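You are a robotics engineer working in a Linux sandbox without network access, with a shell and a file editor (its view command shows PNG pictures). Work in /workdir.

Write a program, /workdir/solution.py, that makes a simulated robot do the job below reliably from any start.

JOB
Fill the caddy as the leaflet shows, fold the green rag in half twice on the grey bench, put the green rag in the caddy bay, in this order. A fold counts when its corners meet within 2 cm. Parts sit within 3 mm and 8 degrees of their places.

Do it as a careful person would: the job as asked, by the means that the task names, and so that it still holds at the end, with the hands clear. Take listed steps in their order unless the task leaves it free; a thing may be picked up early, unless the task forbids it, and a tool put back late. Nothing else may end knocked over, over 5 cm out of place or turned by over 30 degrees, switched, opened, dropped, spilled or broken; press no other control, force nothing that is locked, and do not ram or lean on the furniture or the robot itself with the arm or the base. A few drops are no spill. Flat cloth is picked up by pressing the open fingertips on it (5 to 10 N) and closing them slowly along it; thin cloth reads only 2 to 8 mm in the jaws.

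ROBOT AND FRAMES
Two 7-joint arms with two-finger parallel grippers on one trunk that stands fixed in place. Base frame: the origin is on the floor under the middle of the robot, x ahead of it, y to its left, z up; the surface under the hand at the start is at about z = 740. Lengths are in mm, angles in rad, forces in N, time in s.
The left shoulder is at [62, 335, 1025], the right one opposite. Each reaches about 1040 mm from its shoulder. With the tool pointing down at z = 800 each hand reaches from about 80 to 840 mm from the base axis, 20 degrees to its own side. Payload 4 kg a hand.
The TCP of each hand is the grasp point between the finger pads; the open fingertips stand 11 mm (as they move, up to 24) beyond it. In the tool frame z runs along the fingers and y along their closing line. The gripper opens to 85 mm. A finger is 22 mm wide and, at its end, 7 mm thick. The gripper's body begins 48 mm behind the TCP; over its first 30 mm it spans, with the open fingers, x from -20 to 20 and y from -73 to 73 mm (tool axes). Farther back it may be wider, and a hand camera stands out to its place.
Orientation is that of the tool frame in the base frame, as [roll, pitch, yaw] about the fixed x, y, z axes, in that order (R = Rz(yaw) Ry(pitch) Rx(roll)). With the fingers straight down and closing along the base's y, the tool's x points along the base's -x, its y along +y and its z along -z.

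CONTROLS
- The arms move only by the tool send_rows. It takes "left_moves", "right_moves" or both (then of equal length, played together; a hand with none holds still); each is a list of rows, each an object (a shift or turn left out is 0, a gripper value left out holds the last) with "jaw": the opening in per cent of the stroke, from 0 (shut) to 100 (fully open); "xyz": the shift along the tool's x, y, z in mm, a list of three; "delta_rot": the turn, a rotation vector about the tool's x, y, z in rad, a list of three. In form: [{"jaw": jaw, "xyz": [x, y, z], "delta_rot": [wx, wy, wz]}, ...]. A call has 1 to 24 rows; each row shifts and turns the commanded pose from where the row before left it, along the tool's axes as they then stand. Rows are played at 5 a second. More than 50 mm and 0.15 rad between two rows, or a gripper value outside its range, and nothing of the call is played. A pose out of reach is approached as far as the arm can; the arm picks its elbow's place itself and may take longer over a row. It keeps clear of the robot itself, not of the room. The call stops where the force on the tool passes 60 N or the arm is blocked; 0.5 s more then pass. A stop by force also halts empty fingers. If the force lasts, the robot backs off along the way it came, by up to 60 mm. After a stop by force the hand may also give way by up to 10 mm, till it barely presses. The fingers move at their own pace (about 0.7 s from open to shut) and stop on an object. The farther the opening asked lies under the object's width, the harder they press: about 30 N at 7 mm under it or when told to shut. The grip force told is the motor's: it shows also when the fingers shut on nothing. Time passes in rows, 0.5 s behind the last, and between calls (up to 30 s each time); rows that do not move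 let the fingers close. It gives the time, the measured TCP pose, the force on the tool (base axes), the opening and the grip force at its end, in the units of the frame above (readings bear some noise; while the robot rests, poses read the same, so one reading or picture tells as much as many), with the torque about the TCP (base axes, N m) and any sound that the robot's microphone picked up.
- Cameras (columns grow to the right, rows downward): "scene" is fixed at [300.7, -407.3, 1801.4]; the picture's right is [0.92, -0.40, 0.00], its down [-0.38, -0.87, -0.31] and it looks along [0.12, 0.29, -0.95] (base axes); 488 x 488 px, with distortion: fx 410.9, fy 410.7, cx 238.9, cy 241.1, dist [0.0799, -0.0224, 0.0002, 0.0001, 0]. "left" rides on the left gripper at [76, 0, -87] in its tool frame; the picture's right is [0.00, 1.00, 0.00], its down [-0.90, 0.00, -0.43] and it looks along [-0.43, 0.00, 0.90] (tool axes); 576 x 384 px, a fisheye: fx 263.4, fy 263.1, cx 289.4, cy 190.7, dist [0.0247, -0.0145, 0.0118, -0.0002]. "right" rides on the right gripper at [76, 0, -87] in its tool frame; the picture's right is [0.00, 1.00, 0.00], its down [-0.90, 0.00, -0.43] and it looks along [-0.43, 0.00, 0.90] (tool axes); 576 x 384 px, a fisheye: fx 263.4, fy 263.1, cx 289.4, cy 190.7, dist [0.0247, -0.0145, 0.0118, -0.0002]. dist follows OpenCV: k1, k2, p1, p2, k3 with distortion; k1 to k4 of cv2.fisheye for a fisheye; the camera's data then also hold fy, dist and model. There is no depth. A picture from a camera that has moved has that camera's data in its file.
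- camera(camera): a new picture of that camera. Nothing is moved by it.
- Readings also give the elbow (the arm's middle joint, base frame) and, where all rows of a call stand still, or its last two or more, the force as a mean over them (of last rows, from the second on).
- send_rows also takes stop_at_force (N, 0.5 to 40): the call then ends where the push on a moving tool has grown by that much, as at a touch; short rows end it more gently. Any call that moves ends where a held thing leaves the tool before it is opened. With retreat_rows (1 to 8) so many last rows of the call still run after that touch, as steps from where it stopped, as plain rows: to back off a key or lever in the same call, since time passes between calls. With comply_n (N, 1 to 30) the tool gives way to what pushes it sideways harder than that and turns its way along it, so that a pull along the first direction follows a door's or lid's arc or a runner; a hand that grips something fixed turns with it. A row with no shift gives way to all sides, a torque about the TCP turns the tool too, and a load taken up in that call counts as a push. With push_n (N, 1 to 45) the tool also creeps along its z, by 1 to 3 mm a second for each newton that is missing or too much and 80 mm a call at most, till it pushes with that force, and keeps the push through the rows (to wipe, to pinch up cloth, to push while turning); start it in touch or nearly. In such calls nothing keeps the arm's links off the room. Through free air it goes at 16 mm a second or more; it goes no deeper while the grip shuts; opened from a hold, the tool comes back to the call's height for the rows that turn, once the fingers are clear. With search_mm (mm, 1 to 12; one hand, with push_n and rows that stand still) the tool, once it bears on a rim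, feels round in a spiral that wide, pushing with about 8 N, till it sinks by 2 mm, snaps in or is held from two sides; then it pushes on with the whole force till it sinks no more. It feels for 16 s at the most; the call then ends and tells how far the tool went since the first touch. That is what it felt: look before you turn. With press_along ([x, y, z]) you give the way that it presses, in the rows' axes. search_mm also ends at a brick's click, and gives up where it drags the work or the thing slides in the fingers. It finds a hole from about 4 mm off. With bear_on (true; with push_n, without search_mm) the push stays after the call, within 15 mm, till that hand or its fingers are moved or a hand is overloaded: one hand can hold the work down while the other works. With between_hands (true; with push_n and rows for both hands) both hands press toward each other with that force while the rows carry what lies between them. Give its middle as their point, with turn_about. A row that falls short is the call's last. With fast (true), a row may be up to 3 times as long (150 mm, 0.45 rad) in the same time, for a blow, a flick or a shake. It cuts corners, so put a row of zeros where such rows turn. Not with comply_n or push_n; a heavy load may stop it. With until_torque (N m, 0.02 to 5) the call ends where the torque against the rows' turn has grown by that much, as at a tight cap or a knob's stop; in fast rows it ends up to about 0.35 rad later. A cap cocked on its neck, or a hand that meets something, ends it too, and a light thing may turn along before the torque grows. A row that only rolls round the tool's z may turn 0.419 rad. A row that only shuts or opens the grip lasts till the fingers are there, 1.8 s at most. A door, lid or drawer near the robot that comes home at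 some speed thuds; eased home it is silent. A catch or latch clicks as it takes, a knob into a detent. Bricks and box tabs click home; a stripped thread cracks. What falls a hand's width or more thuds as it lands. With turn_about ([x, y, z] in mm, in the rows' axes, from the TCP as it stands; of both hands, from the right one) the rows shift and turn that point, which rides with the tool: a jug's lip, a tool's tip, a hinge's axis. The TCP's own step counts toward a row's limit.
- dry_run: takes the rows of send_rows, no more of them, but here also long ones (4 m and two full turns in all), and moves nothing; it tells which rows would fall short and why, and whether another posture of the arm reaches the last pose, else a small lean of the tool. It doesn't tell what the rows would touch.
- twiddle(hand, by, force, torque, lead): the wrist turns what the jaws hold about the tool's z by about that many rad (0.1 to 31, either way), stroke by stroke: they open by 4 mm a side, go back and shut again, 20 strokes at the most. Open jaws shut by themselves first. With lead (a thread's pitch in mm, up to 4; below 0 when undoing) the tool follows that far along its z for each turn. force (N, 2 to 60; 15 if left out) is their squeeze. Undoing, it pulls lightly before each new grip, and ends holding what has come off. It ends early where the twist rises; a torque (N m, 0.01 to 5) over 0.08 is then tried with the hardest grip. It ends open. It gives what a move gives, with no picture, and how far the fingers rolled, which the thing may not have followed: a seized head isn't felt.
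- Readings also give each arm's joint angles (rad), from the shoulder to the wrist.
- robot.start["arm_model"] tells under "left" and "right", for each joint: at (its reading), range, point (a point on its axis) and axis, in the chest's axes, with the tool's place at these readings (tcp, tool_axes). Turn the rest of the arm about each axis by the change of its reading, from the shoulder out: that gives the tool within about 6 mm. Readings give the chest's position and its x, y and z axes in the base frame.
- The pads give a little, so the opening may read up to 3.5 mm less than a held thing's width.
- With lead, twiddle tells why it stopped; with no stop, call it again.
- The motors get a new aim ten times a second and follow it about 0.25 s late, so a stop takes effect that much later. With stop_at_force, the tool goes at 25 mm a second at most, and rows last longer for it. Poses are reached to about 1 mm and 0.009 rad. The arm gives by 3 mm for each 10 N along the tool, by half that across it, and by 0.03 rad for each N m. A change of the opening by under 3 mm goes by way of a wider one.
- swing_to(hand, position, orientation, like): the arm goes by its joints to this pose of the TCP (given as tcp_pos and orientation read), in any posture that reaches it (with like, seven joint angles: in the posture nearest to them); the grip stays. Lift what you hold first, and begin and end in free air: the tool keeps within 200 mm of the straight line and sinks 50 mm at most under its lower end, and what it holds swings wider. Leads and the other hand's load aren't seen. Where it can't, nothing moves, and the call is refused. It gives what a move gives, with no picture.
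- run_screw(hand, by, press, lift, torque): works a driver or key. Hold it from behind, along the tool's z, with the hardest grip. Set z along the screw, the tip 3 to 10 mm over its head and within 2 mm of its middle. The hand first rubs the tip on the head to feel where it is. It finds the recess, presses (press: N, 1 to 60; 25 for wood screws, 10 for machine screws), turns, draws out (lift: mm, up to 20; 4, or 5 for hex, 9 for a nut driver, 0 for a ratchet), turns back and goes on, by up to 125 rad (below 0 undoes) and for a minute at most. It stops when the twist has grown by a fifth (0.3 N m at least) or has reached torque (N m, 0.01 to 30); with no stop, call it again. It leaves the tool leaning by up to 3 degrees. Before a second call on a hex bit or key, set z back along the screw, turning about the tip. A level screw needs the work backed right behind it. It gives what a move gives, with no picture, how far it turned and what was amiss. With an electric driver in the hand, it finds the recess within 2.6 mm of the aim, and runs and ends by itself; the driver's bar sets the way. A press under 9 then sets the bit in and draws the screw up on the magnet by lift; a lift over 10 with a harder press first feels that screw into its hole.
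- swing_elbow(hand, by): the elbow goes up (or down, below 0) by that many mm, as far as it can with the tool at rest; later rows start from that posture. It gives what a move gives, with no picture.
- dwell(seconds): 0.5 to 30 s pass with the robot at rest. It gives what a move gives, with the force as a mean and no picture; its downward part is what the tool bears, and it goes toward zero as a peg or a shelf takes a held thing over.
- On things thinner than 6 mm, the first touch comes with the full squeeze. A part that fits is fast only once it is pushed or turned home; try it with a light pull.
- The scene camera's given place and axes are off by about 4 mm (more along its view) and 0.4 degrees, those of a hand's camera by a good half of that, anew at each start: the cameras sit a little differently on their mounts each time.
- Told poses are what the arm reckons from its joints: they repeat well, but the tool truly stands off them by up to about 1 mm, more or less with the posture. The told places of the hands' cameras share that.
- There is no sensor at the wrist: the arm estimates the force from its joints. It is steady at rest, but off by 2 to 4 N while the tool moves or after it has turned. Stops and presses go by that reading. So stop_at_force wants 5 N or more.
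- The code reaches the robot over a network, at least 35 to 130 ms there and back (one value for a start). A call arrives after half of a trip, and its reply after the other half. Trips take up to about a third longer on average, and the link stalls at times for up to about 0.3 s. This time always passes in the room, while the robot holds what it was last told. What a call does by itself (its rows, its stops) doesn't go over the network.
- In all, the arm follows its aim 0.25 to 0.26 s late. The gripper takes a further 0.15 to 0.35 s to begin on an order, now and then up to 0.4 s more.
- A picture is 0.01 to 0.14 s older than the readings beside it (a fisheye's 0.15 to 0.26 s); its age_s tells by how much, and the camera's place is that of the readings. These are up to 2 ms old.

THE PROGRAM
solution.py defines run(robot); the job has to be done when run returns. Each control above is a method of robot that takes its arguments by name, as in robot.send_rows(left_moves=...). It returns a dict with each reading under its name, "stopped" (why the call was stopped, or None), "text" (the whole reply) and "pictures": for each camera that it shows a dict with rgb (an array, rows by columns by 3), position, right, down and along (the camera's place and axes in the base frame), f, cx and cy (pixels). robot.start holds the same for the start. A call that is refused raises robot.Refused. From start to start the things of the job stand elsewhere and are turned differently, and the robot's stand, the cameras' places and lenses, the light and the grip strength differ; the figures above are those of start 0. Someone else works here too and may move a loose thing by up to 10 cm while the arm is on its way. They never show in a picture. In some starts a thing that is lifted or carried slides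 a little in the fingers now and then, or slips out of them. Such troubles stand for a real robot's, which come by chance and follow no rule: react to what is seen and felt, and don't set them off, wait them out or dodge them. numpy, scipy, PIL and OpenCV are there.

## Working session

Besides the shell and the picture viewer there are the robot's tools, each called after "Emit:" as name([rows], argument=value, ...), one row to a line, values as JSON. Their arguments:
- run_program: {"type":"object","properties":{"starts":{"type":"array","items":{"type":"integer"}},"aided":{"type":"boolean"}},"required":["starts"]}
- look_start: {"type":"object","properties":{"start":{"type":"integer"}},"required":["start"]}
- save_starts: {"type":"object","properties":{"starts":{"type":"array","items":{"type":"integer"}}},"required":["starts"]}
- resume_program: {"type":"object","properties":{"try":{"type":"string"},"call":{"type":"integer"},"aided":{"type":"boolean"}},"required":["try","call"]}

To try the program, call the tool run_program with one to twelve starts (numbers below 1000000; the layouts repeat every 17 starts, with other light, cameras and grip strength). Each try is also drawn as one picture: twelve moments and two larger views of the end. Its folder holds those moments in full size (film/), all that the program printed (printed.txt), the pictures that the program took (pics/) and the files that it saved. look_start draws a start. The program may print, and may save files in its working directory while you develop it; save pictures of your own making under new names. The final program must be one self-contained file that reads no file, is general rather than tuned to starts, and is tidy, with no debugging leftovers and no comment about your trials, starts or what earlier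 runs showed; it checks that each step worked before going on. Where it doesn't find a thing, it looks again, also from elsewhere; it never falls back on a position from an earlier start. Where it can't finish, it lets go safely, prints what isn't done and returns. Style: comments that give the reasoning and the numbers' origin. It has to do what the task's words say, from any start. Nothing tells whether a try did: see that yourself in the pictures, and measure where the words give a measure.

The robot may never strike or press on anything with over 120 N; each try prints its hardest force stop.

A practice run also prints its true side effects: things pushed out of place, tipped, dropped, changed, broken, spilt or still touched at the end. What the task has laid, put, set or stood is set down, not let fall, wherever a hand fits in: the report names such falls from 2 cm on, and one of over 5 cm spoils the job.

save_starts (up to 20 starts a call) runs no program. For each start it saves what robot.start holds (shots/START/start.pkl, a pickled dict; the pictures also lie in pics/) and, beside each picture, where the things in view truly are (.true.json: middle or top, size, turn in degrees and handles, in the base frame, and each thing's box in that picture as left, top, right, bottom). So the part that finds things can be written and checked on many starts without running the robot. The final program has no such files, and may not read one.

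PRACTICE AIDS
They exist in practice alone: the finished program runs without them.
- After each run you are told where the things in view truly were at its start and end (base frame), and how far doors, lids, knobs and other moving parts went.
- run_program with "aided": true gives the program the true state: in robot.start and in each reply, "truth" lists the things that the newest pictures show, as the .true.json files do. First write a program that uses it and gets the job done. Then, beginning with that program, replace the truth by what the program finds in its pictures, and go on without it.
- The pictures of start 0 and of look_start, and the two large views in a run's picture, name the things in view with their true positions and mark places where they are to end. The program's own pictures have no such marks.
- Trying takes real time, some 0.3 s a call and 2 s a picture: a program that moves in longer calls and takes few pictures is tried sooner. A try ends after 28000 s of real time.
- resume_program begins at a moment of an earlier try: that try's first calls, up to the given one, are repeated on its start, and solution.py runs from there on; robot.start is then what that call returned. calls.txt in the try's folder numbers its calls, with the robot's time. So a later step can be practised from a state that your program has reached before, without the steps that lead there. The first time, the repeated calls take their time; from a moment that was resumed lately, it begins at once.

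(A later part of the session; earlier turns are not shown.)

```bash
cd /workdir/dev; cat p30_sight.py p35_things.py
```

```text
# ------------------------------------------------------ finding rigid things

# Each paint's tone (see View.tone) and how far light and shade spread it.
PAINTS = {
    "white": ([0.04, -0.03, 0.42], [0.06, 0.07, 0.22]),
    "label": ([0.07, -0.06, 0.15], [0.07, 0.08, 0.24]),
    "grey": ([0.0, -0.01, -0.45], [0.035, 0.055, 0.22]),
    "brown": ([0.26, -0.18, -0.82], [0.08, 0.1, 0.2]),
    "orange": ([0.5, -0.44, -0.38], [0.11, 0.17, 0.25]),
    "yellow": ([0.22, -0.74, -0.48], [0.07, 0.21, 0.3]),
    "black": ([0.045, -0.03, -0.78], [0.05, 0.1, 0.25]),
    "red": ([0.7, -0.29, -0.6], [0.15, 0.12, 0.25]),
    "bristle": ([0.27, -0.38, -0.55], [0.07, 0.11, 0.22]),
    "hollow": ([0.05, -0.09, -0.62], [0.04, 0.1, 0.28]),
    "wood": ([0.15, -0.22, 0.08], [0.04, 0.07, 0.2]),
    "print": ([0.2, -0.41, -0.46], [0.05, 0.09, 0.2]),
    "bore": ([0.19, -0.32, -0.85], [0.05, 0.13, 0.3]),
}
PAINT = {name: i for i, name in enumerate(PAINTS)}


def unlikeness(view):
    """For each paint, how many spreads each pixel is from it; NaN where nothing shows."""
    maps = np.array([np.linalg.norm((view.tone - np.float32(tone)) / np.float32(spread), axis=2)
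                     for tone, spread in PAINTS.values()])
    maps[:, view.clear == 0] = np.nan
    maps[:, [0, -1]] = maps[:, :, [0, -1]] = np.nan
    return maps


def marks(points, tangents, inward, paint):
    """Rows that describe edge points: place, the edge's way, the way into the paint, the paint."""
    rows = np.empty((len(points), 10))
    rows[:, :3], rows[:, 3:6], rows[:, 6:9], rows[:, 9] = points, tangents, inward, paint
    return rows


def spokes(angles):
    return np.column_stack([np.cos(angles), np.sin(angles), 0 * angles])


class Flat:
    """A shape whose edges show alike from all sides: rims and straight borders."""

    def __init__(self):
        self.rows = []

    def border(self, a, b, inward, paint, step=14):
        way = np.subtract(b, a)
        self.rows.append(marks(np.linspace(a, b, int(norm(way) / step) + 2), way, inward, PAINT[paint]))

    def bore(self, middle, radius):
        u = spokes(np.linspace(0, 2 * np.pi, int(radius) + 6, endpoint=False))
        self.rows.append(marks(middle + radius * u, np.cross(UP, u), -u, PAINT["bore"]))

    def edges(self, eye):
        return np.vstack(self.rows)


class Lathe:
    """A round shape, given from its foot up as (height, radius, paint of the face before)."""

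    def __init__(self, *profile):
        self.profile = profile
        self.corners = np.array([(0, 0)] + [(r, h) for h, r, _ in profile], float)
        self.paints = [PAINT.get(paint) for _, _, paint in profile]
        self.radius, self.height = self.corners.max(0)

    def sunk(self):
        """What shows of the shape in a hole: those are 18 mm deep, and a little wider than it."""
        return Lathe((0, self.radius, None), (16, self.corners[2, 0], None), *self.profile[2:])

    def edges(self, eye):
        """The circles between two paints and the outline, as far as they show from an eye."""
        faces = np.diff(self.corners, axis=0)
        pixel = norm(eye - UP * self.height / 2) / 263  # in mm; 263 is the lens's focal length
        rows = [np.empty((0, 10))]
        for k, (r, h) in enumerate(self.corners[1:-1]):
            convex = faces[k, 0] * faces[k + 1, 1] > faces[k, 1] * faces[k + 1, 0]
            count = int(np.clip(1.5 * r / pixel, 8, 28))
            u = spokes(angle_of(eye) + np.linspace(0, 2 * np.pi, count, endpoint=False))
            points = r * u + h * UP
            sight = (eye - points) / np.linalg.norm(eye - points, axis=1)[:, None]
            shown = [(dh * (sight * u).sum(1) - dr * sight[:, 2]) / pixel for dr, dh in faces[k:k + 2]]
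            for own, other in ((0, 1), (1, 0)):
                paint, (dr, dh) = self.paints[k + own], faces[k + own] * (own - other)
                edge = np.where(shown[other] > 0, paint != self.paints[k + other], convex) & (shown[own] > 2)
                if paint is not None:
                    rows.append(marks(points, u[:, [1, 0, 2]] * [-1, 1, 0], dr * u + dh * UP, paint)[edge])
        for (r, h), (dr, dh), paint in zip(self.corners, faces, self.paints):
            grazing = (r + dr / max(dh, 1e-6) * (eye[2] - h)) / max(norm(eye[:2]), 1e-6)
            count = int(min(dh * norm(unit(eye)[:2]) / pixel / 3, 12))
            if paint is not None and abs(grazing) < 1 and count > 0:
                t = (np.arange(count)[:, None] + 0.5) / count
                for u in (heading(angle_of(eye) + way * np.arccos(grazing)) for way in (1, -1)):
                    rows.append(marks((r + t * dr) * u + (h + t * dh) * UP, dr * u + dh * UP, -u, paint))
        return np.vstack(rows)


def trace(view, shape, R, t):
    """A shape's edge points in its own frame, a pixel's step inwards from each, and the paints."""
    points, tangents, inward, paints = np.split(shape.edges((view.pos - t) @ R), [3, 6, 9], axis=1)
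    rays = t + points @ R.T - view.pos
    across = np.cross(tangents @ R.T, rays)
    across *= np.sign((across * (inward @ R.T)).sum(1, keepdims=True))
    size = np.linalg.norm(rays, axis=1) / np.maximum(np.linalg.norm(across, axis=1), 1e-9) / view.f[0]
    return points, across * size[:, None], paints[:, 0].astype(int)


def contrast(view, points, steps, paints):
    """From 0 to 1, how clearly each paint ends at its point; NaN where that does not show."""
    def at(places):
        pixels = np.clip(view.project(places) + 0.5, 0, [view.w - 1, view.h - 1]).astype(int)
        return unlikeness(view)[paints, pixels[..., 1], pixels[..., 0]]

    inner, outer = at(points + steps), at(points - steps)
    return np.clip((outer - inner) / 1.2, 0, 1) * np.clip(3.5 - inner, 0, 1)


def evidence(views, shape, R, places, slack=1.6):
    """From 0 to 1, how well a shape shows at each place, give or take `slack` pixels.

    Every paint has to show, which tells like shapes apart. What is hidden
    counts as weak evidence, so that a sliver in view proves nothing.
    """
    places = np.reshape(places, (-1, 3))
    sums = np.zeros((2, len(PAINTS), len(places)))
    for view in views:
        points, steps, paints = trace(view, shape, R, places.mean(0))
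        values = contrast(view, places[:, None] + points @ R.T, slack * steps, paints)
        for paint in set(paints):
            own = values[:, paints == paint]
            sums[:, paint] += np.nansum(own, axis=1), np.where(np.isnan(own), 0.12, 1).sum(1)
    weights = np.sqrt(sums[1]) + 1e-9
    return np.exp((weights * np.log((sums[0] + 0.3) / (sums[1] + 3))).sum(0) / weights.sum(0))


def sharpness(view, shape, poses, across):
    """For each pose, how sharply the picture changes at a round shape's circles, whatever the colours.

    In the gripper's shadow the paints are not to be trusted. Edges that face `across` are left out.
    """
    R, t = poses[len(poses) // 2]
    points, steps, _ = trace(view, shape, R, t)
    shown = sample(view.clear, view.project(t + points @ R.T)) > 0.99
    keep = shown & (np.abs(steps @ across) < 0.6 * np.linalg.norm(steps, axis=1))
    circle = np.round(3 * points[keep, 2] + np.hypot(*points[keep, :2].T))
    places = np.array([t + points[keep] @ R.T for R, t in poses])
    inner, outer = (sample(view.smooth, view.project(places + way * steps[keep])) for way in (1, -1))
    jump = np.linalg.norm(inner - outer, axis=-1) / ((inner + outer).mean(-1) / 2 + 25)
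    return sum(np.log(0.1 + jump[:, circle == k].mean(1)) for k in set(circle))


def sightings(view, shape, R, t, reach):
    """The edges found within `reach` pixels of a shape's own.

    Gives the shape's points and, in the camera's axes, the planes that they lie in.
    """
    points, steps, paints = trace(view, shape, R, t)
    shifts = np.arange(-reach - 1, reach + 1.1, 0.25)
    lines = (t + points @ R.T)[:, None] + shifts[:, None] * steps[:, None]
    profile = sample(view.smooth, view.project(lines))
    jump = np.linalg.norm(profile[:, 8:] - profile[:, :-8], axis=2)
    right = contrast(view, lines[:, 4:-4], 1.6 * steps[:, None], paints[:, None]) > 0.25
    peak = right[:, 1:-1] & (jump[:, 1:-1] >= np.maximum(jump[:, 2:], jump[:, :-2]))
    best = np.argmax(jump[:, 1:-1] * peak * (1 - 0.5 * (shifts[5:-5] / reach) ** 2), axis=1)
    rays = lines[np.arange(len(best)), best + 5] - view.pos
    planes = steps - rays * ((steps * rays).sum(1) / (rays * rays).sum(1))[:, None]
    planes /= np.linalg.norm(planes, axis=1)[:, None]
    return points[peak.any(1)], planes[peak.any(1)] @ view.R


def fit(views, shape, pose, spread, reaches=(4, 2.5, 2)):
    """The numbers x for which `pose(x)`, axes and place, lays a shape onto its edges.

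    They start at zero and are expected within `spread`. `pose` may also remount the views.
    """
    def misses(x):
        R, t = pose(x)
        rays = [(t + points @ R.T - view.pos) @ view.R for view, (points, _) in zip(views, found)]
        return np.concatenate([263 * (ray * planes).sum(1) / np.linalg.norm(ray, axis=1)
                               for ray, (_, planes) in zip(rays, found)] + [x / spread])

    x = np.zeros(len(spread))
    for reach in reaches:
        found = [sightings(view, shape, *pose(x), reach) for view in views]
        x = least_squares(misses, x, loss="cauchy", f_scale=reach / 3, x_scale=spread, max_nfev=20).x
    pose(x)
    return x


def lattice(middle, reach, step):
    """Places on a level grid round a middle."""
    x, y = (np.arange(-(r // step), r // step + 1) * step for r in np.broadcast_to(reach, 2))
    return middle + np.array([(a, b, 0.0) for a in x for b in y])


def search(views, shape, turns, places, slack=1.6):
    """The best of all turns at all places, as (evidence, axes, place)."""
    scores = np.array([evidence(views, shape, R, places, slack) for R in turns])
    i, j = np.unravel_index(np.argmax(scores), scores.shape)
    return float(scores[i, j]), turns[i], places[j]


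def settle(views, shape, R, t):
    """Fit a thing that rests on the bench; gives (evidence, axes, place)."""
    def pose(x):
        return turn(UP * x[2]) @ R, t + [x[0], x[1], 0]

    R, t = pose(fit(views, shape, pose, np.array([10, 10, 0.1])))
    return float(evidence(views, shape, R, t)[0]), R, t


def hunt(views, shape, middle, reach, yaws):
    """Find a large thing that rests on the bench, first roughly and then finely."""
    places = lattice(at_height(middle, BENCH), reach, 12)
    rough = [search(views, shape, [turn(UP * yaw)], places, 4.5) for yaw in yaws]
    fine = [search(views, shape, [turn(UP * a) @ R for a in np.linspace(-0.06, 0.06, 7)],
                   lattice(t, 12, 3), 2)
            for _, R, t in sorted(rough, key=lambda find: -find[0])[:4]]
    return settle(views, shape, *max(fine, key=lambda find: find[0])[1:])


def bench_edge(view, start, way, along):
    """How far from `start` the bench ends: the first step in brightness that runs all `along`."""
    steps = np.arange(450.0)
    pixels = view.project(start + steps[:, None, None] * way + np.linspace(0, 1, 60)[:, None] * along)
    light = sample(view.smooth, pixels).mean(2) + 20
    seen = sample(view.clear, pixels) > 0.99
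    jump = (light[6:] - light[:-6]) * seen[6:] * seen[:-6]
    low, high = np.percentile(jump / light[3:-3], [30, 70], axis=1)
    found = np.maximum(low, -high) > 0.05  # the bench's own stains stay under 0.02
    if not found.any():
        raise Trouble("the bench's edge is not in view")
    first = np.argmax(found)
    return first + 3 + np.argmax(np.abs(np.median(jump[first:first + 10], axis=1)))


# ------------------------------------------------------------- the things

class Caddy:
    """The caddy: x runs from the deck with the holes to the bay. Sizes are from close pictures."""

    DECK, FLOOR, RIM = 24.0, 6.0, 34.0
    HOLES = {"grey bottle": (-136, 66, 12.8), "brown bottle": (-136, 0, 12.8),
             "orange bottle": (-136, -66, 12.8), "brush": (-56, -4, 4.55),
             "cup": (-78, 48, 22.3), "jar": (-78, -48, 18.3)}

    def __init__(self, R, t):
        self.R, self.t = R, t

    @classmethod
    def shape(cls, filled=()):
        shape = Flat()
        for name, (x, y, radius) in cls.HOLES.items():
            if name not in filled:
                shape.bore(np.array([x, y, cls.DECK]), radius)
        shape.border([-165, -98, cls.DECK], [-165, 98, cls.DECK], AHEAD, "wood")
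        shape.border([165, -98, cls.RIM], [165, 98, cls.RIM], -AHEAD, "wood", 28)
        for y in (-105, 105):
            shape.border([-158, y, cls.DECK], [-50, y, cls.DECK], -y * LEFT, "wood")
            shape.border([-25, y, cls.RIM], [158, y, cls.RIM], -y * LEFT, "wood", 28)
        return shape

    def point(self, x, y, z=0.0):
        return self.t + self.R @ [x, y, z]

    def hole(self, name):
        """The middle of a hole's mouth."""
        return self.point(*self.HOLES[name][:2], self.DECK)

    def seat(self, name):
        """Where a part's foot stands in its hole."""
        return self.point(*self.HOLES[name][:2], self.FLOOR)

    def covers(self, points, margin=0.0):
        """Whether points lie over the bay, which is 192 by 196 mm inside."""
        return (np.abs((points - self.bay) @ self.R)[..., :2] < np.add([96, 98], margin)).all(-1)

    def gap(self, points):
        return Box(self.t, [330, 210, self.RIM], self.R).distance(points)

    yaw = property(lambda self: angle_of(self.R[:, 0]))
    bay = property(lambda self: self.point(62, 0, self.FLOOR))
    left = property(lambda self: self.t[1] + np.abs(self.R[1]) @ [165, 105, 0])

    def solids(self):
        def box(x, y, *size):
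            return Box(self.point(x, y), size, self.R)

        return {"deck": [box(-103, 0, 124, 210, self.DECK)], "bay": [box(62, 0, 206, 210, self.FLOOR)],
                "caddy's wall": [box(x, 0, 7, 210, self.RIM) for x in (-37.5, 161.5)]
                + [box(62, y, 206, 7, self.RIM) for y in (-101.5, 101.5)]}


# The leaflet is an A3 sheet that leans back; its frame lies at the middle of its foot.
LEAFLET_UP = unit([134, 0, 265])


def leaflet_shape():
    """The sheet's borders and those of the two brown drawings at its foot."""
    def spot(right, up):
        return up * LEAFLET_UP - right * LEFT

    shape = Flat()
    for paint, corners in (("white", [(-210, 100), (-210, 0), (210, 0), (210, 100)]),
                           ("print", [(20, 110), (20, 15), (182, 15), (182, 110)]),
                           ("print", [(-190, 85), (-160, 17), (-12, 57)])):
        for a, b in zip(corners, corners[1:]):
            shape.border(spot(*a), spot(*b), spot(a[1] - b[1], b[0] - a[0]), paint, 22)
    return shape


def board_shape():
    shape = Flat()
    corners = np.array([[-95, -65, 8], [95, -65, 8], [95, 65, 8], [-95, 65, 8]])
    for a, b in zip(corners, np.roll(corners, -1, axis=0)):
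        shape.border(a, b, np.cross(UP, b - a), "wood")
    return shape


def bottle(paint):
    return Lathe((0, 11, paint), (1.5, 12.5, paint), (21.7, 12.5, paint), (32, 12.5, "label"),
                 (47, 12.5, paint), (52, 8, paint), (65, 8, "white"), (65, 4, "white"), (78, 3, "white"),
                 (78, 0, "white"))


# In the leaflet's order: step 2 is the bottles, step 3 the rest.
SHAPES = {
    "grey bottle": bottle("grey"),
    "brown bottle": bottle("brown"),
    "orange bottle": bottle("orange"),
    "brush": Lathe((0, 3.5, "red"), (1.5, 4.4, "red"), (99.5, 4.4, "red"), (120, 4.2, None),
                   (128, 4.8, "bristle"), (135, 3.5, "bristle"), (141, 0.8, "bristle"), (141, 0, "bristle")),
    "cup": Lathe((0, 20, "white"), (2, 22, "white"), (56, 22, "white"), (56, 18.7, "white"),
                 (56, 0, "hollow")),
    "jar": Lathe((0, 16.5, "yellow"), (1.5, 18, "yellow"), (32, 18, "yellow"), (32, 17.6, "yellow"),
                 (41.5, 17.6, "black"), (41.5, 0, "black")),
}


def axes_along(axis):
    """The smallest turn that takes the upright to an axis."""
    return turn(unit(np.cross(UP, axis)) * np.arccos(np.clip(axis[2], -1, 1)))


class Part:
    """One of the things that go into the caddy, and where it was last seen."""

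    BOARD = 8.0  # some stand on the bottle board, which is so thick
    SEEN, SURE = 0.33, 0.45  # evidence; chance likenesses on the bench stay under 0.3

    def __init__(self, name):
        self.name, self.shape = name, SHAPES[name]
        self.seen, self.foot, self.axis = 0.0, None, UP

    middle = property(lambda self: self.foot + self.axis * self.shape.height / 2)
    tilt = property(lambda self: float(np.arccos(np.clip(self.axis[2], -1, 1))))

    def solids(self):
        corners = self.shape.corners
        return [Rod(self.foot + h0 * self.axis, self.axis, h1 - h0, max(r0, r1))
                for (r0, h0), (r1, h1) in zip(corners, corners[1:]) if h1 > h0]

    def leads(self, views, allowed):
        """Lines of sight to patches of the part's paints, with each paint's height on the part."""
        heights = (self.shape.corners[1:, 1] + self.shape.corners[:-1, 1]) / 2
        for view, paint in itertools.product(views, set(self.shape.paints) - {None, PAINT["grey"], PAINT["label"]}):
            height = np.median(heights[np.equal(self.shape.paints, paint)])
            like = np.exp(-np.nan_to_num(unlikeness(view)[paint], nan=9) ** 2 / 3)
            size = 263 * min(self.shape.radius, 10) / (view.pos[2] - BENCH) / 2
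            patch = cv2.GaussianBlur(like, (0, 0), size) - cv2.GaussianBlur(like, (0, 0), 5 * size)
            rows, columns = np.nonzero((patch == ndimage.maximum_filter(patch, 15)) & (patch > 0.08))
            pixels = np.column_stack([columns, rows])[np.argsort(-patch[rows, columns])]
            for pixel in pixels[allowed(view.on_plane(pixels, BENCH + height))][:6]:
                yield view, pixel, height

    def outline(self, axis):
        """What shows of the loose part: the brush is upright only in a socket."""
        return self.shape.sunk() if self.name == "brush" and axis[2] > 0.9 else self.shape

    def refine(self, views, foot, R, spread, reaches=(5, 3.5, 2.5, 2), shape=None):
        """Fit the part near a pose; gives (evidence, foot, axis).

        `spread` is how far its middle may be off along the axes R, and turned about the first two.
        """
        half, shape = self.shape.height / 2, shape or self.outline(R[:, 2])

        def pose(x):
            axes = R @ turn([x[3], x[4], 0])
            return axes, foot + R @ (x[:3] + half * UP) - half * axes[:, 2]

        axes, place = pose(fit(views, shape, pose, np.array(spread), reaches))
        return float(evidence(views, shape, axes, place)[0]), place, axes[:, 2]

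    def best_fit(self, views, allowed, axes, ground):
        """The best fit of the part along any of these axes, on a ground of about that height."""
        finds, tried = [], []
        for (view, pixel, height), axis in itertools.product(self.leads(views, allowed), axes):
            rest = ground + self.shape.radius * norm(axis[:2])
            foot = view.on_plane(pixel, rest + height * axis[2]) - height * axis
            if all(norm(foot - p) > 9 or axis is not u for p, u in tried):
                tried.append((foot, axis))
                finds.append(search(views, self.outline(axis), [axes_along(axis)], lattice(foot, 18, 3), 2))
        fits = [self.refine(views, t, R, [6, 6, 6, 0.15, 0.15])
                for _, R, t in sorted(finds, key=lambda find: -find[0])[:4]]
        return max([(0.0, None, UP)] + [f for f in fits if allowed(f[1])], key=lambda f: f[0])

    def find(self, views, allowed, caddy):
        """Look for the part standing, lying, and at last at any slant on the caddy."""
        def on_caddy(points):
            return allowed(points) & (np.abs((points - caddy.t) @ caddy.R)[..., :2] < [170, 110]).all(-1)

        lying = list(spokes(np.arange(14) * np.pi / 7))
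        slanted = [unit(way + UP) for way in lying[::2]]
        best = (0.0, None, UP)
        if self.foot is not None and allowed(self.foot):
            best = self.refine(views, self.foot, axes_along(self.axis), [6, 6, 6, 0.15, 0.15])
        for where, axes, ground in ((allowed, [UP], 4), (allowed, lying, 4),
                                    (on_caddy, [UP] + slanted + lying, Caddy.DECK)):
            # A lying jar or cup can pass for a slanted one, so only an upright find ends it early.
            if best[0] < self.SURE or (axes is lying and best[2][2] < 0.994):
                best = max(best, self.best_fit(views, where, axes, BENCH + ground), key=lambda f: f[0])
        self.seen, self.foot, self.axis = best
        if self.foot is not None and self.tilt < 0.11 and self.foot[2] < BENCH + 2 * self.BOARD:
            level = BENCH + self.BOARD * (self.foot[2] > BENCH + self.BOARD / 2)
            self.foot, self.axis = at_height(self.middle, level), UP
```

```bash
cd /workdir/dev; cat p38_site.py; cat t_site.py t_clear.py var.sh mk.sh
```

```text
# ---------------------------------------------------------------- the site

class Site:
    """The bench and what stands on it, as the hands' cameras find them."""

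    def __init__(self, rig):
        self.rig, self.solids = rig, rig.room.solids
        self.parts = [Part(name) for name in SHAPES]
        self.caddy = None
        self.filled = []  # names of the parts that sit in their holes
        # The arms stand on a plate as high as the bench.
        self.solids["robot"] = [Rod(at_height(hand.shoulder, BENCH), UP, 200, 52) for hand in rig.hands]
        self.solids["robot"].append(Box([35, 0, BENCH - 40], [260, 920, 40]))

    def survey(self):
        rig = self.rig
        for hand in rig.hands:
            self.go_home(hand)
        left, right = rig.left.look(), rig.right.look()
        self.find_bench(left, right)
        self.find_caddy(right)
        views = self.overview()
        self.find_leaflet(views)
        self.calibrate(rig.right, [right] + views)
        self.go_home(rig.right, -450)
        self.calibrate(rig.left, [left])
        self.go_home(rig.left)
        self.find_bench(left, right)

    def go_home(self, hand, y=None):
        """High over the bench's middle, elbow up and the camera facing ahead."""
        y = (300 if hand is self.rig.left else -300) if y is None else y
        hand.travel(hand.tip_at(np.array([450.0, y, 1060.0]), 0.0), jaw=Hand.STROKE)
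        q = hand.posture(hand.p, hand.R)
        if q is not None and np.abs(q - hand.q).max() > 0.8:
            self.rig.call("swing_to", hand=hand.name, position=hand.p.tolist(),
                          orientation=hand.read("orientation").tolist(), like=q.tolist())

    def retreat(self, but=None):
        """Bring the hands home from wherever they are; what blocks them is left in short steps."""
        hands = [hand for hand in reversed(self.rig.hands) if hand is not but]
        for _ in range(8):
            for hand in [hand for hand in hands if hand.tip[2] > BENCH + 40]:
                with contextlib.suppress(Trouble):
                    self.go_home(hand)
                    hands.remove(hand)
            if not hands:
                return
            for hand in hands:
                other = next(other for other in self.rig.hands if other is not hand)
                away, back = unit((hand.p - other.p) * [1, 1, 0]), -hand.R[:, 2]
                for way in (back + away / 3, UP, UP + away, away, unit(hand.shoulder - hand.p)):
                    with contextlib.suppress(Trouble):
                        hand.go(hand.shifted(50 * unit(way), 120), touching=["bench", "bay"])
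                        break

    def looks(self, hand, places, distance, sides):
        """Views of places (behind the bench's front, y), as far as the hand can take them."""
        for x, y in places:
            with contextlib.suppress(Blocked):
                yield hand.view(np.array([self.front + x, y, BENCH]), distance, sides)

    def find_bench(self, left, right):
        """Each edge is sought outwards from under the hands."""
        self.front = 440 - bench_edge(left, np.array([440, 80, BENCH]), -AHEAD, 300 * LEFT)
        self.left = 300 + bench_edge(left, np.array([self.front + 15, 300, BENCH]), LEFT, 200 * AHEAD)
        self.wall = -480 - bench_edge(right, np.array([self.front + 15, -480, BENCH]), -LEFT, 280 * AHEAD)
        # The bench is 830 mm deep; a table as high adjoins it from 245 mm behind its front.
        self.solids.update({
            "bench": [Box([self.front + 415, (self.left + self.wall) / 2, BENCH - 40],
                          [830, self.left - self.wall, 40])],
            "next table": [Box([self.front + 645, self.left + 405, BENCH - 40], [800, 800, 40])],
            "wall": [Box([700, self.wall - 50, 0], [2000, 100, 2500])]})

    def set_caddy(self, R, t):
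        self.caddy = Caddy(R, t)
        self.solids.update(self.caddy.solids())
        for part in self.parts:
            if part.name in self.filled:
                part.foot, part.axis = self.caddy.seat(part.name), UP
                self.note(part)

    def find_caddy(self, *views):
        """Find the caddy anywhere on the bench: in the views given, else in new ones.

        The holes tell its ends apart. Once those are known, its outline will do.
        """
        shape, yaws = Caddy.shape(), np.arange(60) * np.pi / 30
        if self.caddy:
            shape, yaws = Caddy.shape(Caddy.HOLES), self.caddy.yaw + np.arange(-10, 11) * np.pi / 30
        fresh = self.looks(self.rig.right, ((200, -120), (130, -20), (300, -260)), 430, (0.0, 0.7, -0.7))
        for view in itertools.chain(views, fresh):
            seen, R, t = hunt([view], shape, np.array([self.front + 240, -100, 0]), (210, 330), yaws)
            if seen > 0.55:
                return self.set_caddy(R, t)
        raise Trouble("the caddy is not in view")

    def track_caddy(self, view):
        """Follow the caddy's small shifts; tells whether it is still there."""
        _, R, t = settle([view], Caddy.shape(self.filled), self.caddy.R, self.caddy.t)
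        there = evidence([view], Caddy.shape(Caddy.HOLES), R, t)[0] > 0.35
        if there:
            self.set_caddy(R, t)
        return there

    def overview(self, sides=(0.0, 0.7, -0.7)):
        """Four views of the bench's right half; the last ones also show the leaflet's foot."""
        y = self.caddy.t[1]
        places = ((110, y - 170), (110, self.wall + 180), (310, self.wall + 180), (340, y - 130))
        return list(self.looks(self.rig.right, places, 410, sides))

    def find_leaflet(self, views):
        fresh = self.looks(self.rig.right, ((380, -150), (380, -300)), 480, (0.0, 0.7, -0.7))
        for group in itertools.chain([views], ([view] for view in fresh)):
            seen, R, t = hunt(group, leaflet_shape(), np.array([self.front + 400, -200, 0]), (160, 300),
                              np.linspace(-0.7, 0.7, 23))
            if seen > 0.4:
                leaning = R @ axes_along(LEAFLET_UP)
                self.solids["leaflet"] = [Box(t + 20 * leaning[:, 0], [40, 420, 297], leaning),
                                          Box(t + 120 * R[:, 0], [150, 420, 100], R)]
                return
        raise Trouble("the leaflet is not in view")

    def calibrate(self, hand, views):
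        """Find how a camera sits on its mount: only then do all its views of the caddy agree.

        The views turn and shift, as turning about one point would leave the camera's roll open.
        """
        for distance, side, y in ((300, -1.4, 40), (220, 1.4, -40)):
            target = self.caddy.point(-100, y, Caddy.DECK)
            views = views + [hand.view(target, distance, hand.bearing(target) + side * np.array([1, 0.6, 0]))]
        R, t = self.caddy.R, self.caddy.t

        def pose(x):
            for view in views:
                view.remount(x[3:])
            return turn(UP * x[2]) @ R, t + [x[0], x[1], 0]

        # The task tells the mounts' errors: some 2 mm, more along the view, and 0.25 degrees.
        shape = Caddy.shape(self.filled)
        x = fit(views, shape, pose, np.array([10, 10, 0.1, 3, 3, 5, 0.004, 0.004, 0.004]), (7, 5, 3, 2))
        if min(evidence([view], shape, *pose(x))[0] for view in views[-2:]) < 0.4:
            raise Trouble("the caddy has moved between two pictures")
        hand.mount = x[3:]
        self.set_caddy(*pose(x))

    def note(self, part):
        """Enter a part, as it now stands, among the obstacles."""
        self.solids[part.name] = [] if part.foot is None else part.solids()

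    def seated(self, part, *views):
        """Whether a part shows in its hole, which leaves it no room to be 3 mm or 8 degrees off."""
        places = [lattice(self.caddy.seat(part.name) + z * UP, 2, 1) for z in (-1.5, 0, 1.5)]
        return search(views, part.shape.sunk(), [np.eye(3)], np.vstack(places), 2)[0] > 0.3

    def spot_parts(self, parts, views, near=None):
        """Find parts in some views; the grey bottle comes last, as its cap is like the others'."""
        def allowed(points):
            taken = [solid.distance(points) < 6 for name in (*SHAPES, "leaflet")
                     for solid in self.solids.get(name, [])]
            return (((near or self.solids["bench"][0]).distance(points * [1, 1, 0] + BENCH * UP) < 25)
                    & (points[..., 0] < self.front + 560) & ~np.any(taken, axis=0))

        for part in parts:
            self.solids.pop(part.name, None)
        for part in sorted(parts, key=lambda part: part.name == "grey bottle"):
            part.find(views, allowed, self.caddy)
            if part.seen > Part.SEEN:
                self.note(part)

    def find_parts(self):
        """Find all loose parts. Doubtful ones get a closer look, missing ones a look from elsewhere."""
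        hand, parts = self.rig.right, [part for part in self.parts if part.name not in self.filled]
        for attempt, sides in enumerate(((0.0, 0.7, -0.7), (1.4, 0.7, 0.0), (-1.4, -0.7, 0.0))):
            views = self.overview(sides)
            if attempt:
                places = ((300, self.caddy.t[1] + 80), (110, self.caddy.t[1] + 80))
                views += self.looks(hand, places, 410, sides)
            elif not self.track_caddy(views[0]):
                self.find_caddy(*views[:1])
            self.spot_parts(parts, views)
            if "board" not in self.solids:
                self.find_board(views)
            for part in parts:
                if part.foot is not None and part.seen < Part.SURE:
                    place = [part.middle[:2] - [self.front, 0]]
                    close = [view for side in (-1, 1) for view in self.looks(
                        hand, place, 300, hand.bearing(part.foot) + side * np.array([1.2, 0.6, 0]))]
                    self.spot_parts([part], close or views, Rod(at_height(part.middle, BENCH), UP, 1, 55))
            parts = [part for part in parts if part.seen <= Part.SEEN]
            for part in parts:
                part.foot = None
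            if not parts:
                return

    def find_board(self, views):
        """The brush starts in a socket near the middle of the bottle board."""
        brush = next(part for part in self.parts if part.name == "brush")
        if brush.seen > Part.SEEN:
            seen, R, t = hunt(views, board_shape(), brush.foot, 15, np.arange(30) * np.pi / 30)
            self.solids["board"] = [Box(t, [190, 130, Part.BOARD], R)] * (seen > 0.4)
            self.solids["socket"] = [Rod(brush.foot, UP, 18, 10)]

    def free_spots(self, near):
        """Bare places on the bench to set a part down, the nearest first."""
        spots = lattice(np.array([self.front + 280, self.wall + 330, BENCH]), (215, 240), 24)
        others = [solid for name, solids in self.solids.items() if name != "bench" for solid in solids]
        spots = spots[np.min([solid.distance(spots + 5 * UP) for solid in others], axis=0) > 48]
        return spots[np.argsort(np.linalg.norm(spots - near, axis=1))]
_LAY=[[725, -20, 492, -81, -95, 811, -142, -83], [775, -70, 553, -85, 72, 873, -187, -80], [775, -70, 552, 28, 104, 870, -170, -71], [675, -170, 438, -218, 102, 762, -254, -90], [625, -20, 414, -33, 79, 701, -119, -96], [775, -170, 495, -194, 78, 813, -254, -79], [775, -70, 551, -118, -97, 847, -185, -100], [725, -120, 503, -161, 74, 818, -218, -100], [775, -120, 525, -154, 66, 852, -236, -95], [725, -120, 487, -159, 96, 739, -217, -86], [675, -220, 469, -215, -79, 762, -331, -86], [775, -120, 535, -97, -99, 825, -234, -91], [725, -70, 489, -94, 72, 779, -157, -92], [625, -70, 386, -133, 111, 710, -179, -76], [775, -170, 512, -195, -91, 857, -284, -96], [775, -70, 530, -130, 178, 853, -194, -90], [775, -120, 547, -159, -97, 853, -209, -107]]
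def virtual_fill(site):
    site.filled=list(SHAPES); site.set_caddy(site.caddy.R,site.caddy.t)
def true_site(rig,k):
    bx,by,cx,cy,ca,lx,ly,la=_LAY[k]; site=Site(rig)
    site.front,site.left,site.wall=bx-415,by+620,by-620
    site.solids.update({"bench":[Box([bx,by,700],[830,1240,40])],"wall":[Box([700,site.wall-50,0],[2000,100,2500])],"next table":[Box([site.front+645,site.left+405,700],[800,800,40])]})
    site.set_caddy(turn(UP*np.radians(ca)),np.array([cx,cy,740.])); virtual_fill(site)
    R=turn(UP*np.radians(la+90)); f=np.array([lx,ly,740.])-R[:,0]*67; leaning=R@axes_along(LEAFLET_UP)
    site.solids["leaflet"]=[Box(f+20*leaning[:,0],[40,420,297],leaning),Box(f+120*R[:,0],[150,420,100],R)]
    return site
def run(robot):
    rig=Rig(robot)
    try:
        k=layout(rig); site=true_site(rig,k); site.filled=[]
        for p in SHAPES: site.solids.pop(p,None)
        for h in rig.hands: site.go_home(h)
        w=RagWork(rig,site); note(rig,'layout',k); w.rounds=int(np.random.default_rng().integers(3)); note(rig,'r',w.rounds)
        for attempt in range(3):
            try:
                w.pull_clear(); break
            except Trouble as e: note(rig,e); w.recover()
        site.retreat(); rig.left.look(); t=T(rig,'paint caddy'); note(rig,'END',t['centre'],t['yaw'],_LAY[k][2:5])
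    except Trouble as e: note(rig,'TROUBLE',e)
    except Exception: print(_tb.format_exc()[-900:])
cd /workdir/dev; echo "VAR=$1" > var.py; shift; ./mk.sh p10_geom.py p20_motion.py dbg.py arm.py var.py "$@"
#!/bin/bash
cd /workdir/dev; cat "$@" > ../solution.py; python3 -c "import ast;ast.parse(open('/workdir/solution.py').read())"
```

```bash
cd /workdir/dev; cat p40_parts.py
```

```text
# ------------------------------------------------------- filling the caddy

class Grasp:
    """A way to hold a part across its axis.

    The tool leans by `lean` from the axis, and its fingertips stand `depth`
    beyond the axis point `height` above the foot.
    """

    def __init__(self, part, height, depth, lean):
        self.part, self.height, self.depth, self.lean = part, height, depth, lean
        self.width = 2 * part.shape.radius

    def pose(self, foot, axis, side):
        R = axes_along(axis) @ tool_down(side, self.lean)
        return foot + self.height * axis + (self.depth - finger_length(self.width)) * R[:, 2], R

    def lowest(self, foot, axis, side):
        """Height of the lowest corner of the opened fingertips."""
        R = self.pose(foot, axis, side)[1]
        return (foot[2] + self.height * axis[2] + self.depth * R[2, 2]
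                - np.abs(R[2, :2]) @ [11, self.width / 2 + 15])


def along_pads(R):
    """The way up that runs along the pads, and so past what is between them."""
    return unit(UP - R[2, 1] * R[:, 1])


class PartWork:
    """Puts the parts into their holes with the right hand."""

    # Where the pads meet each part's axis: on its full width, and clear of the 18 mm deep holes.
    HEIGHTS = {"bottle": 37.0, "brush": 90.0, "cup": 39.0, "jar": 33.0}
    PLAY = 16.0  # the fingers open so much wider than the part
    SIDES = np.arange(24) * np.pi / 12

    def __init__(self, rig, site):
        self.rig, self.site, self.hand = rig, site, rig.right
        self.grasp = None
        self.held = None  # foot and axis of the held part in the tool frame

    # -- planning

    def room_at(self, grasp, foot, axis, side):
        """A mark for a pose of the hand: its clearance there and just above, or -inf."""
        hand, (p, R) = self.hand, grasp.pose(foot, axis, side)
        lifts = (0, 35, 80)
        ease = min(hand.ease(p + z * UP, R) for z in lifts)
        if ease < 0.08:
            return -np.inf
        balls = hand.balls(p, R, grasp.width + self.PLAY, laden=False)
        # Setting a part upright later swings what is far from the fingers.
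        balls[:, 3] += 0.08 * np.clip(np.linalg.norm(balls[:, :3] - p, axis=1) - 100, 0, 200)
        gap = self.rig.room.gap(balls[40:], [grasp.part.name])[0]  # fingertips are kept up by their depth
        for z in lifts:
            if gap > 1:
                gap = min(gap, self.rig.gap({hand: balls + [*z * along_pads(R), 0]}, [grasp.part.name, "bench", "deck"])[0])
        return min(gap, 14) + 3 * min(ease, 0.5) if gap > 1 else -np.inf

    def best_side(self, grasp, foot, axis, ground):
        """The roomiest side for a grasp whose fingertips stay above a ground, as (mark, side)."""
        sides = [side for side in angle_of(axis) + self.SIDES if grasp.lowest(foot, axis, side) > ground]
        return max([(-np.inf, 0.0)] + [(self.room_at(grasp, foot, axis, side), side) for side in sides])

    def choose(self, part, leans, places):
        """The first grasp with good room at the part and at one of the places, else the roomiest.

        A place is (foot, axis, height of its ground). Gives the grasp, its side and the place.
        """
        ground = part.foot[2] - part.shape.radius * norm(part.axis[:2]) + 1
        best = (0, None)
        for lean, depth in itertools.product(leans, (11, 7, 3) + (1,) * (part.name == "brush")):
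            grasp = Grasp(part, self.height(part), depth, lean)
            mark, side = self.best_side(grasp, part.foot, part.axis, ground)
            for place in places:
                if mark > best[0]:
                    both = min(mark, self.best_side(grasp, *place)[0])
                    best = (both, (grasp, side, place)) if both > best[0] else best
                if best[0] > 7:
                    return best[1]
        return best[1]

    def slot(self, part):
        caddy = self.site.caddy
        return caddy.seat(part.name), UP, caddy.hole(part.name)[2] + 3

    def stands(self, part):
        """Places to stand a part up on the bench; the brush does not stand by itself."""
        spots = self.site.free_spots(part.foot)
        spots = spots[np.linalg.norm(spots - part.foot, axis=1) > 60 * (part.tilt < 0.06)]
        return [(spot, UP, BENCH + 3) for spot in spots[::len(spots) // 20 + 1]] * (part.name != "brush")

    def beds(self, part):
        """Places to lay a part down, crosswise to the arm: only so can it be stood up from there."""
        spots = self.site.free_spots(np.array([560, -370, BENCH]))[:120:8]
        grasps = [Grasp(part, self.height(part), 1, lean) for lean in (0.9, -0.9, 1.35, -1.35)]
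        for spot, side in itertools.product(spots, (1.6, -1.6, 2.1, -2.1)):
            way = heading(self.hand.bearing(spot) + side)
            bed = (spot + part.shape.radius * UP - part.shape.height / 2 * way, way, BENCH + 1)
            goal = self.slot(part) if part.name == "brush" else (spot, UP, BENCH + 3)
            lying = np.linspace([*bed[0], 0], [*bed[0] + part.shape.height * way, 0], 8)
            if self.rig.room.gap(lying, ["bench", part.name])[0] > part.shape.radius + 15 and any(
                    all(self.best_side(grasp, *place)[0] > 6 for place in (bed, goal)) for grasp in grasps):
                yield bed

    def height(self, part):
        """Off the middle, a part that does not stand would swing between the pads."""
        height = self.HEIGHTS[part.name.split()[-1]]
        return height if part.tilt < 0.06 or part.name == "brush" else min(height, 0.6 * part.shape.height)

    def plan(self, part):
        """Straight into the hole if the part stands; else it is first stood up on the bench.

        Gives the grasp, its side, and the place on the bench if there is one.
        """
        leans = sorted(np.arange(-1.65, 1.7, 0.15), key=abs)
        if part.tilt < 0.06 or part.name == "brush":
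            choice = self.choose(part, leans, [self.slot(part)])
            if choice:
                return (*choice[:2], None)
        choice = self.choose(part, leans[:17], self.stands(part))
        if not choice and part.tilt > 1:
            leans = [way * (np.pi / 2 + off) for off in (0, 0.25, -0.25, 0.5, -0.5, 0.7) for way in (1, -1)]
            choice = self.choose(part, leans, list(itertools.islice(self.beds(part), 8)))
        if not choice:
            raise Trouble(f"the hand finds no room to move the {part.name}")
        return choice

    # -- moves

    def creep(self, p, R, step):
        """Go straight to a pose in short rows; tells whether a touch ended that.

        The force reading jumps where the joints change their way, so a touch has to repeat itself.
        """
        last = None
        for _ in range(5):
            if not self.hand.go(Goal(p, R, speed=5 * step), touching=list(self.site.solids), stop_at_force=6):
                return False
            if last is not None and norm(self.hand.p - last) < 1.5:
                break
            last, step = self.hand.p, min(step, 2)
        return True

    def put_at(self, p, R):
        """A short move, with what it misses made up for: poses are reached to only 1 mm."""
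        for _ in range(2):
            if norm(p - self.hand.p) > 0.3:
                self.hand.go(Goal(p, R, speed=70), touching=list(self.site.solids))

    def lift(self, by):
        self.hand.go(Goal(self.hand.p + by * UP, speed=60), touching=list(self.site.solids))

    def check(self, part):
        """Measure a part again from close by."""
        slack = [4, 4, 0.01, 1e-4, 1e-4] if part.tilt < 0.06 else [2, 2, 2, 0.04, 0.04]
        views = [self.hand.look()]
        seen, foot, axis = max((part.refine(views, part.foot, axes_along(part.axis), slack, reaches)
                                for reaches in ((7, 4, 2.5), (3, 2.5))), key=lambda find: find[0])
        if seen < 0.22:
            raise Trouble(f"the {part.name} is not where it was")
        part.foot, part.axis = foot, axis

    def pick(self, grasp, side):
        hand, part, self.grasp = self.hand, grasp.part, grasp
        p, R = grasp.pose(part.foot, part.axis, side)
        top = max(part.foot[2], part.foot[2] + part.shape.height * part.axis[2]) + part.shape.radius
        above = (top + 5 - grasp.lowest(part.foot, part.axis, side)) * along_pads(R)
        hand.travel(Goal(p + above, R), jaw=grasp.width + self.PLAY)
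        self.check(part)
        p, R = grasp.pose(part.foot, part.axis, side)
        self.put_at(p + above, R)
        if self.creep(p, R, 5) and norm(hand.p - p) > 4:
            raise Trouble(f"the fingers met something beside the {part.name}")
        self.put_at(p, R)
        hand.grip(0)
        if not self.gripping():
            raise Trouble(f"the fingers missed the {part.name}")
        # The jaws have centred the part and set it square to themselves.
        flat = np.array([1, 0, 1])
        point = (part.foot + grasp.height * part.axis - hand.p) @ hand.R * flat
        axis = unit(part.axis @ hand.R * flat)
        self.hold(point - grasp.height * axis, axis)
        self.site.solids.pop(part.name)
        self.lift(28)

    def gripping(self):
        """The pads give, so the opening may read up to 3.5 mm under the part's width."""
        return -4 < self.hand.width - self.grasp.width < 2.5

    def hold(self, foot, axis):
        self.held, shape = (foot, axis), self.grasp.part.shape
        heights = np.linspace(shape.radius, shape.height - shape.radius, 6)
        self.hand.load = np.column_stack([foot + heights[:, None] * axis, np.full(6, 1.2 * shape.radius)])

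    foot = property(lambda self: self.hand.p + self.hand.R @ self.held[0])

    def carrying(self, foot, axis, side):
        """The hand's pose that brings the part, as it really is held, to a place."""
        R = self.grasp.pose(foot, axis, side)[1]
        R = turn(np.cross(R @ self.held[1], axis)) @ R
        return foot - R @ self.held[0], R

    def release(self):
        hand, part = self.hand, self.grasp.part
        if self.held:
            part.foot, part.axis = self.foot, hand.R @ self.held[1]
        hand.grip(self.grasp.width + self.PLAY - 4)
        self.grasp, self.held, hand.load = None, None, np.empty((0, 4))
        top = part.foot[2] + part.shape.height * max(part.axis[2], 0) + part.shape.radius
        self.lift(max(top + 15 - hand.tip[2], 5))
        self.site.note(part)

    def lower(self, place, side, beyond):
        """Carry the part over a place (foot, axis) and lower it till it touches."""
        foot, axis = place
        self.hand.travel(Goal(*self.carrying(foot + 35 * UP, axis, side)))
        if not self.gripping():
            raise Trouble(f"the {self.grasp.part.name} has slipped")
        self.creep(*self.carrying(foot - beyond * UP, axis, side), 2)

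    def set_down(self, foot, axis, ground):
        self.lower((foot, axis), self.best_side(self.grasp, foot, axis, ground)[1], 8)
        self.release()

    def gauge(self):
        """Measure how the part sits in the fingers: it may have slid down or swung between the pads.

        One view leaves its distance open, so its foot is first set on the bay's plain floor.
        """
        hand, grasp, bay = self.hand, self.grasp, self.site.caddy.bay
        self.lower((bay, UP), self.best_side(grasp, bay, UP, bay[2])[1], 10)
        pads, pivot = hand.R[:, 1], self.foot + grasp.height * UP
        poses = [(turn(pads * angle), at_height(pivot + shift * np.cross(UP, pads), bay[2]))
                 for angle in np.arange(-0.4, 0.41, 0.01) for shift in np.arange(-7, 7.1, 0.5)]
        poses = [(R, t - R[:, 2] * [1, 1, 0] * (pivot[2] - bay[2]) / R[2, 2]) for R, t in poses]
        R, foot = poses[np.argmax(sharpness(hand.look(), grasp.part.shape, poses, pads))]
        self.hold((foot - hand.p) @ hand.R, R[:, 2] @ hand.R)
        self.lift(10)

    def insert(self):
        """The holes are only 1 mm wider than the parts, whose feet are chamfered by 1.5 mm.

        So the first aim is by sight; after a miss the grasp is measured and the hole is felt for.
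        """
        hand, site, part = self.hand, self.site, self.grasp.part
        side = self.best_side(self.grasp, *self.slot(part))[1]
        halfway = BENCH + (Caddy.DECK + Caddy.FLOOR) / 2

        def over(height, off=0):
            return self.carrying(site.caddy.hole(part.name) + height * UP + off, UP, side)

        for offsets in ([0], [0], 1.3 * spokes(side + np.arange(4) * np.pi / 2)):
            hand.travel(Goal(*over(30)))
            if not self.gripping() or not site.track_caddy(hand.look()):
                raise Trouble(f"the {part.name} or the caddy is not where it was")
            for off in offsets:
                if not self.creep(*over(6, off), 4):
                    self.put_at(*over(6, off))
                    self.creep(*over(-26, off), 1.6)
                # Feeling round would swing the long brush between the pads.
                if halfway < self.foot[2] < BENCH + Caddy.DECK + 2 and part.name != "brush":
                    self.rig.send({hand: [{}] * 3}, push_n=8, search_mm=3,
                                  press_along=(-UP @ hand.R).tolist())
                if self.foot[2] < halfway:
                    return self.release()
                self.lift(over(7)[0][2] - hand.p[2] if len(offsets) > 1 else 25)
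            if len(offsets) == 1:
                self.gauge()
        raise Trouble(f"the {part.name} does not go into its hole")

    def deliver(self):
        """Insert the held part; after a failure, find the caddy anew and try once more."""
        try:
            self.insert()
        except Trouble as trouble:
            if not self.gripping():
                raise
            print(f"trying again: {trouble}")
            self.lift(30)
            self.site.find_caddy()
            self.insert()

    def let_go(self):
        """Free the hand after a failure: what it still holds is set down on the bench."""
        if self.held and self.gripping():
            part = self.grasp.part
            self.lift(25)
            for place in itertools.chain(self.stands(part), self.beds(part)):
                if self.best_side(self.grasp, *place)[0] > 3:
                    with contextlib.suppress(Blocked):
                        return self.set_down(*place)
            self.creep(self.hand.p + (BENCH - self.foot[2]) * UP, None, 3)
        if self.grasp:
            self.release()

    def move(self, part):
        """Take a part one step on; tells whether it then sits in its hole."""
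        if part.foot is None:
            raise Trouble(f"the {part.name} is not in view")
        if part.tilt < 0.12 and norm(part.foot - self.site.caddy.seat(part.name)) < 4:
            return True
        grasp, side, place = self.plan(part)
        self.pick(grasp, side)
        if place:
            self.set_down(*place)
            return False
        self.deliver()
        return self.site.seated(part, self.hand.look()) or self.site.seated(
            part, self.hand.view(part.middle, 280, self.hand.bearing(part.foot) + np.array([0.7, 0, -0.7])))

    def fill(self):
        """All parts in the leaflet's order. Whenever things have changed, they are looked at anew."""
        site = self.site
        site.find_parts()
        for part in site.parts:
            for _ in range(6):
                try:
                    if part.name in site.filled or self.move(part):
                        break
                except Trouble as trouble:
                    print(f"trying again: {trouble}")
                    self.let_go()
                site.find_parts()
            else:
                raise Trouble(f"the {part.name} is not in its hole")
            site.filled.append(part.name)
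```

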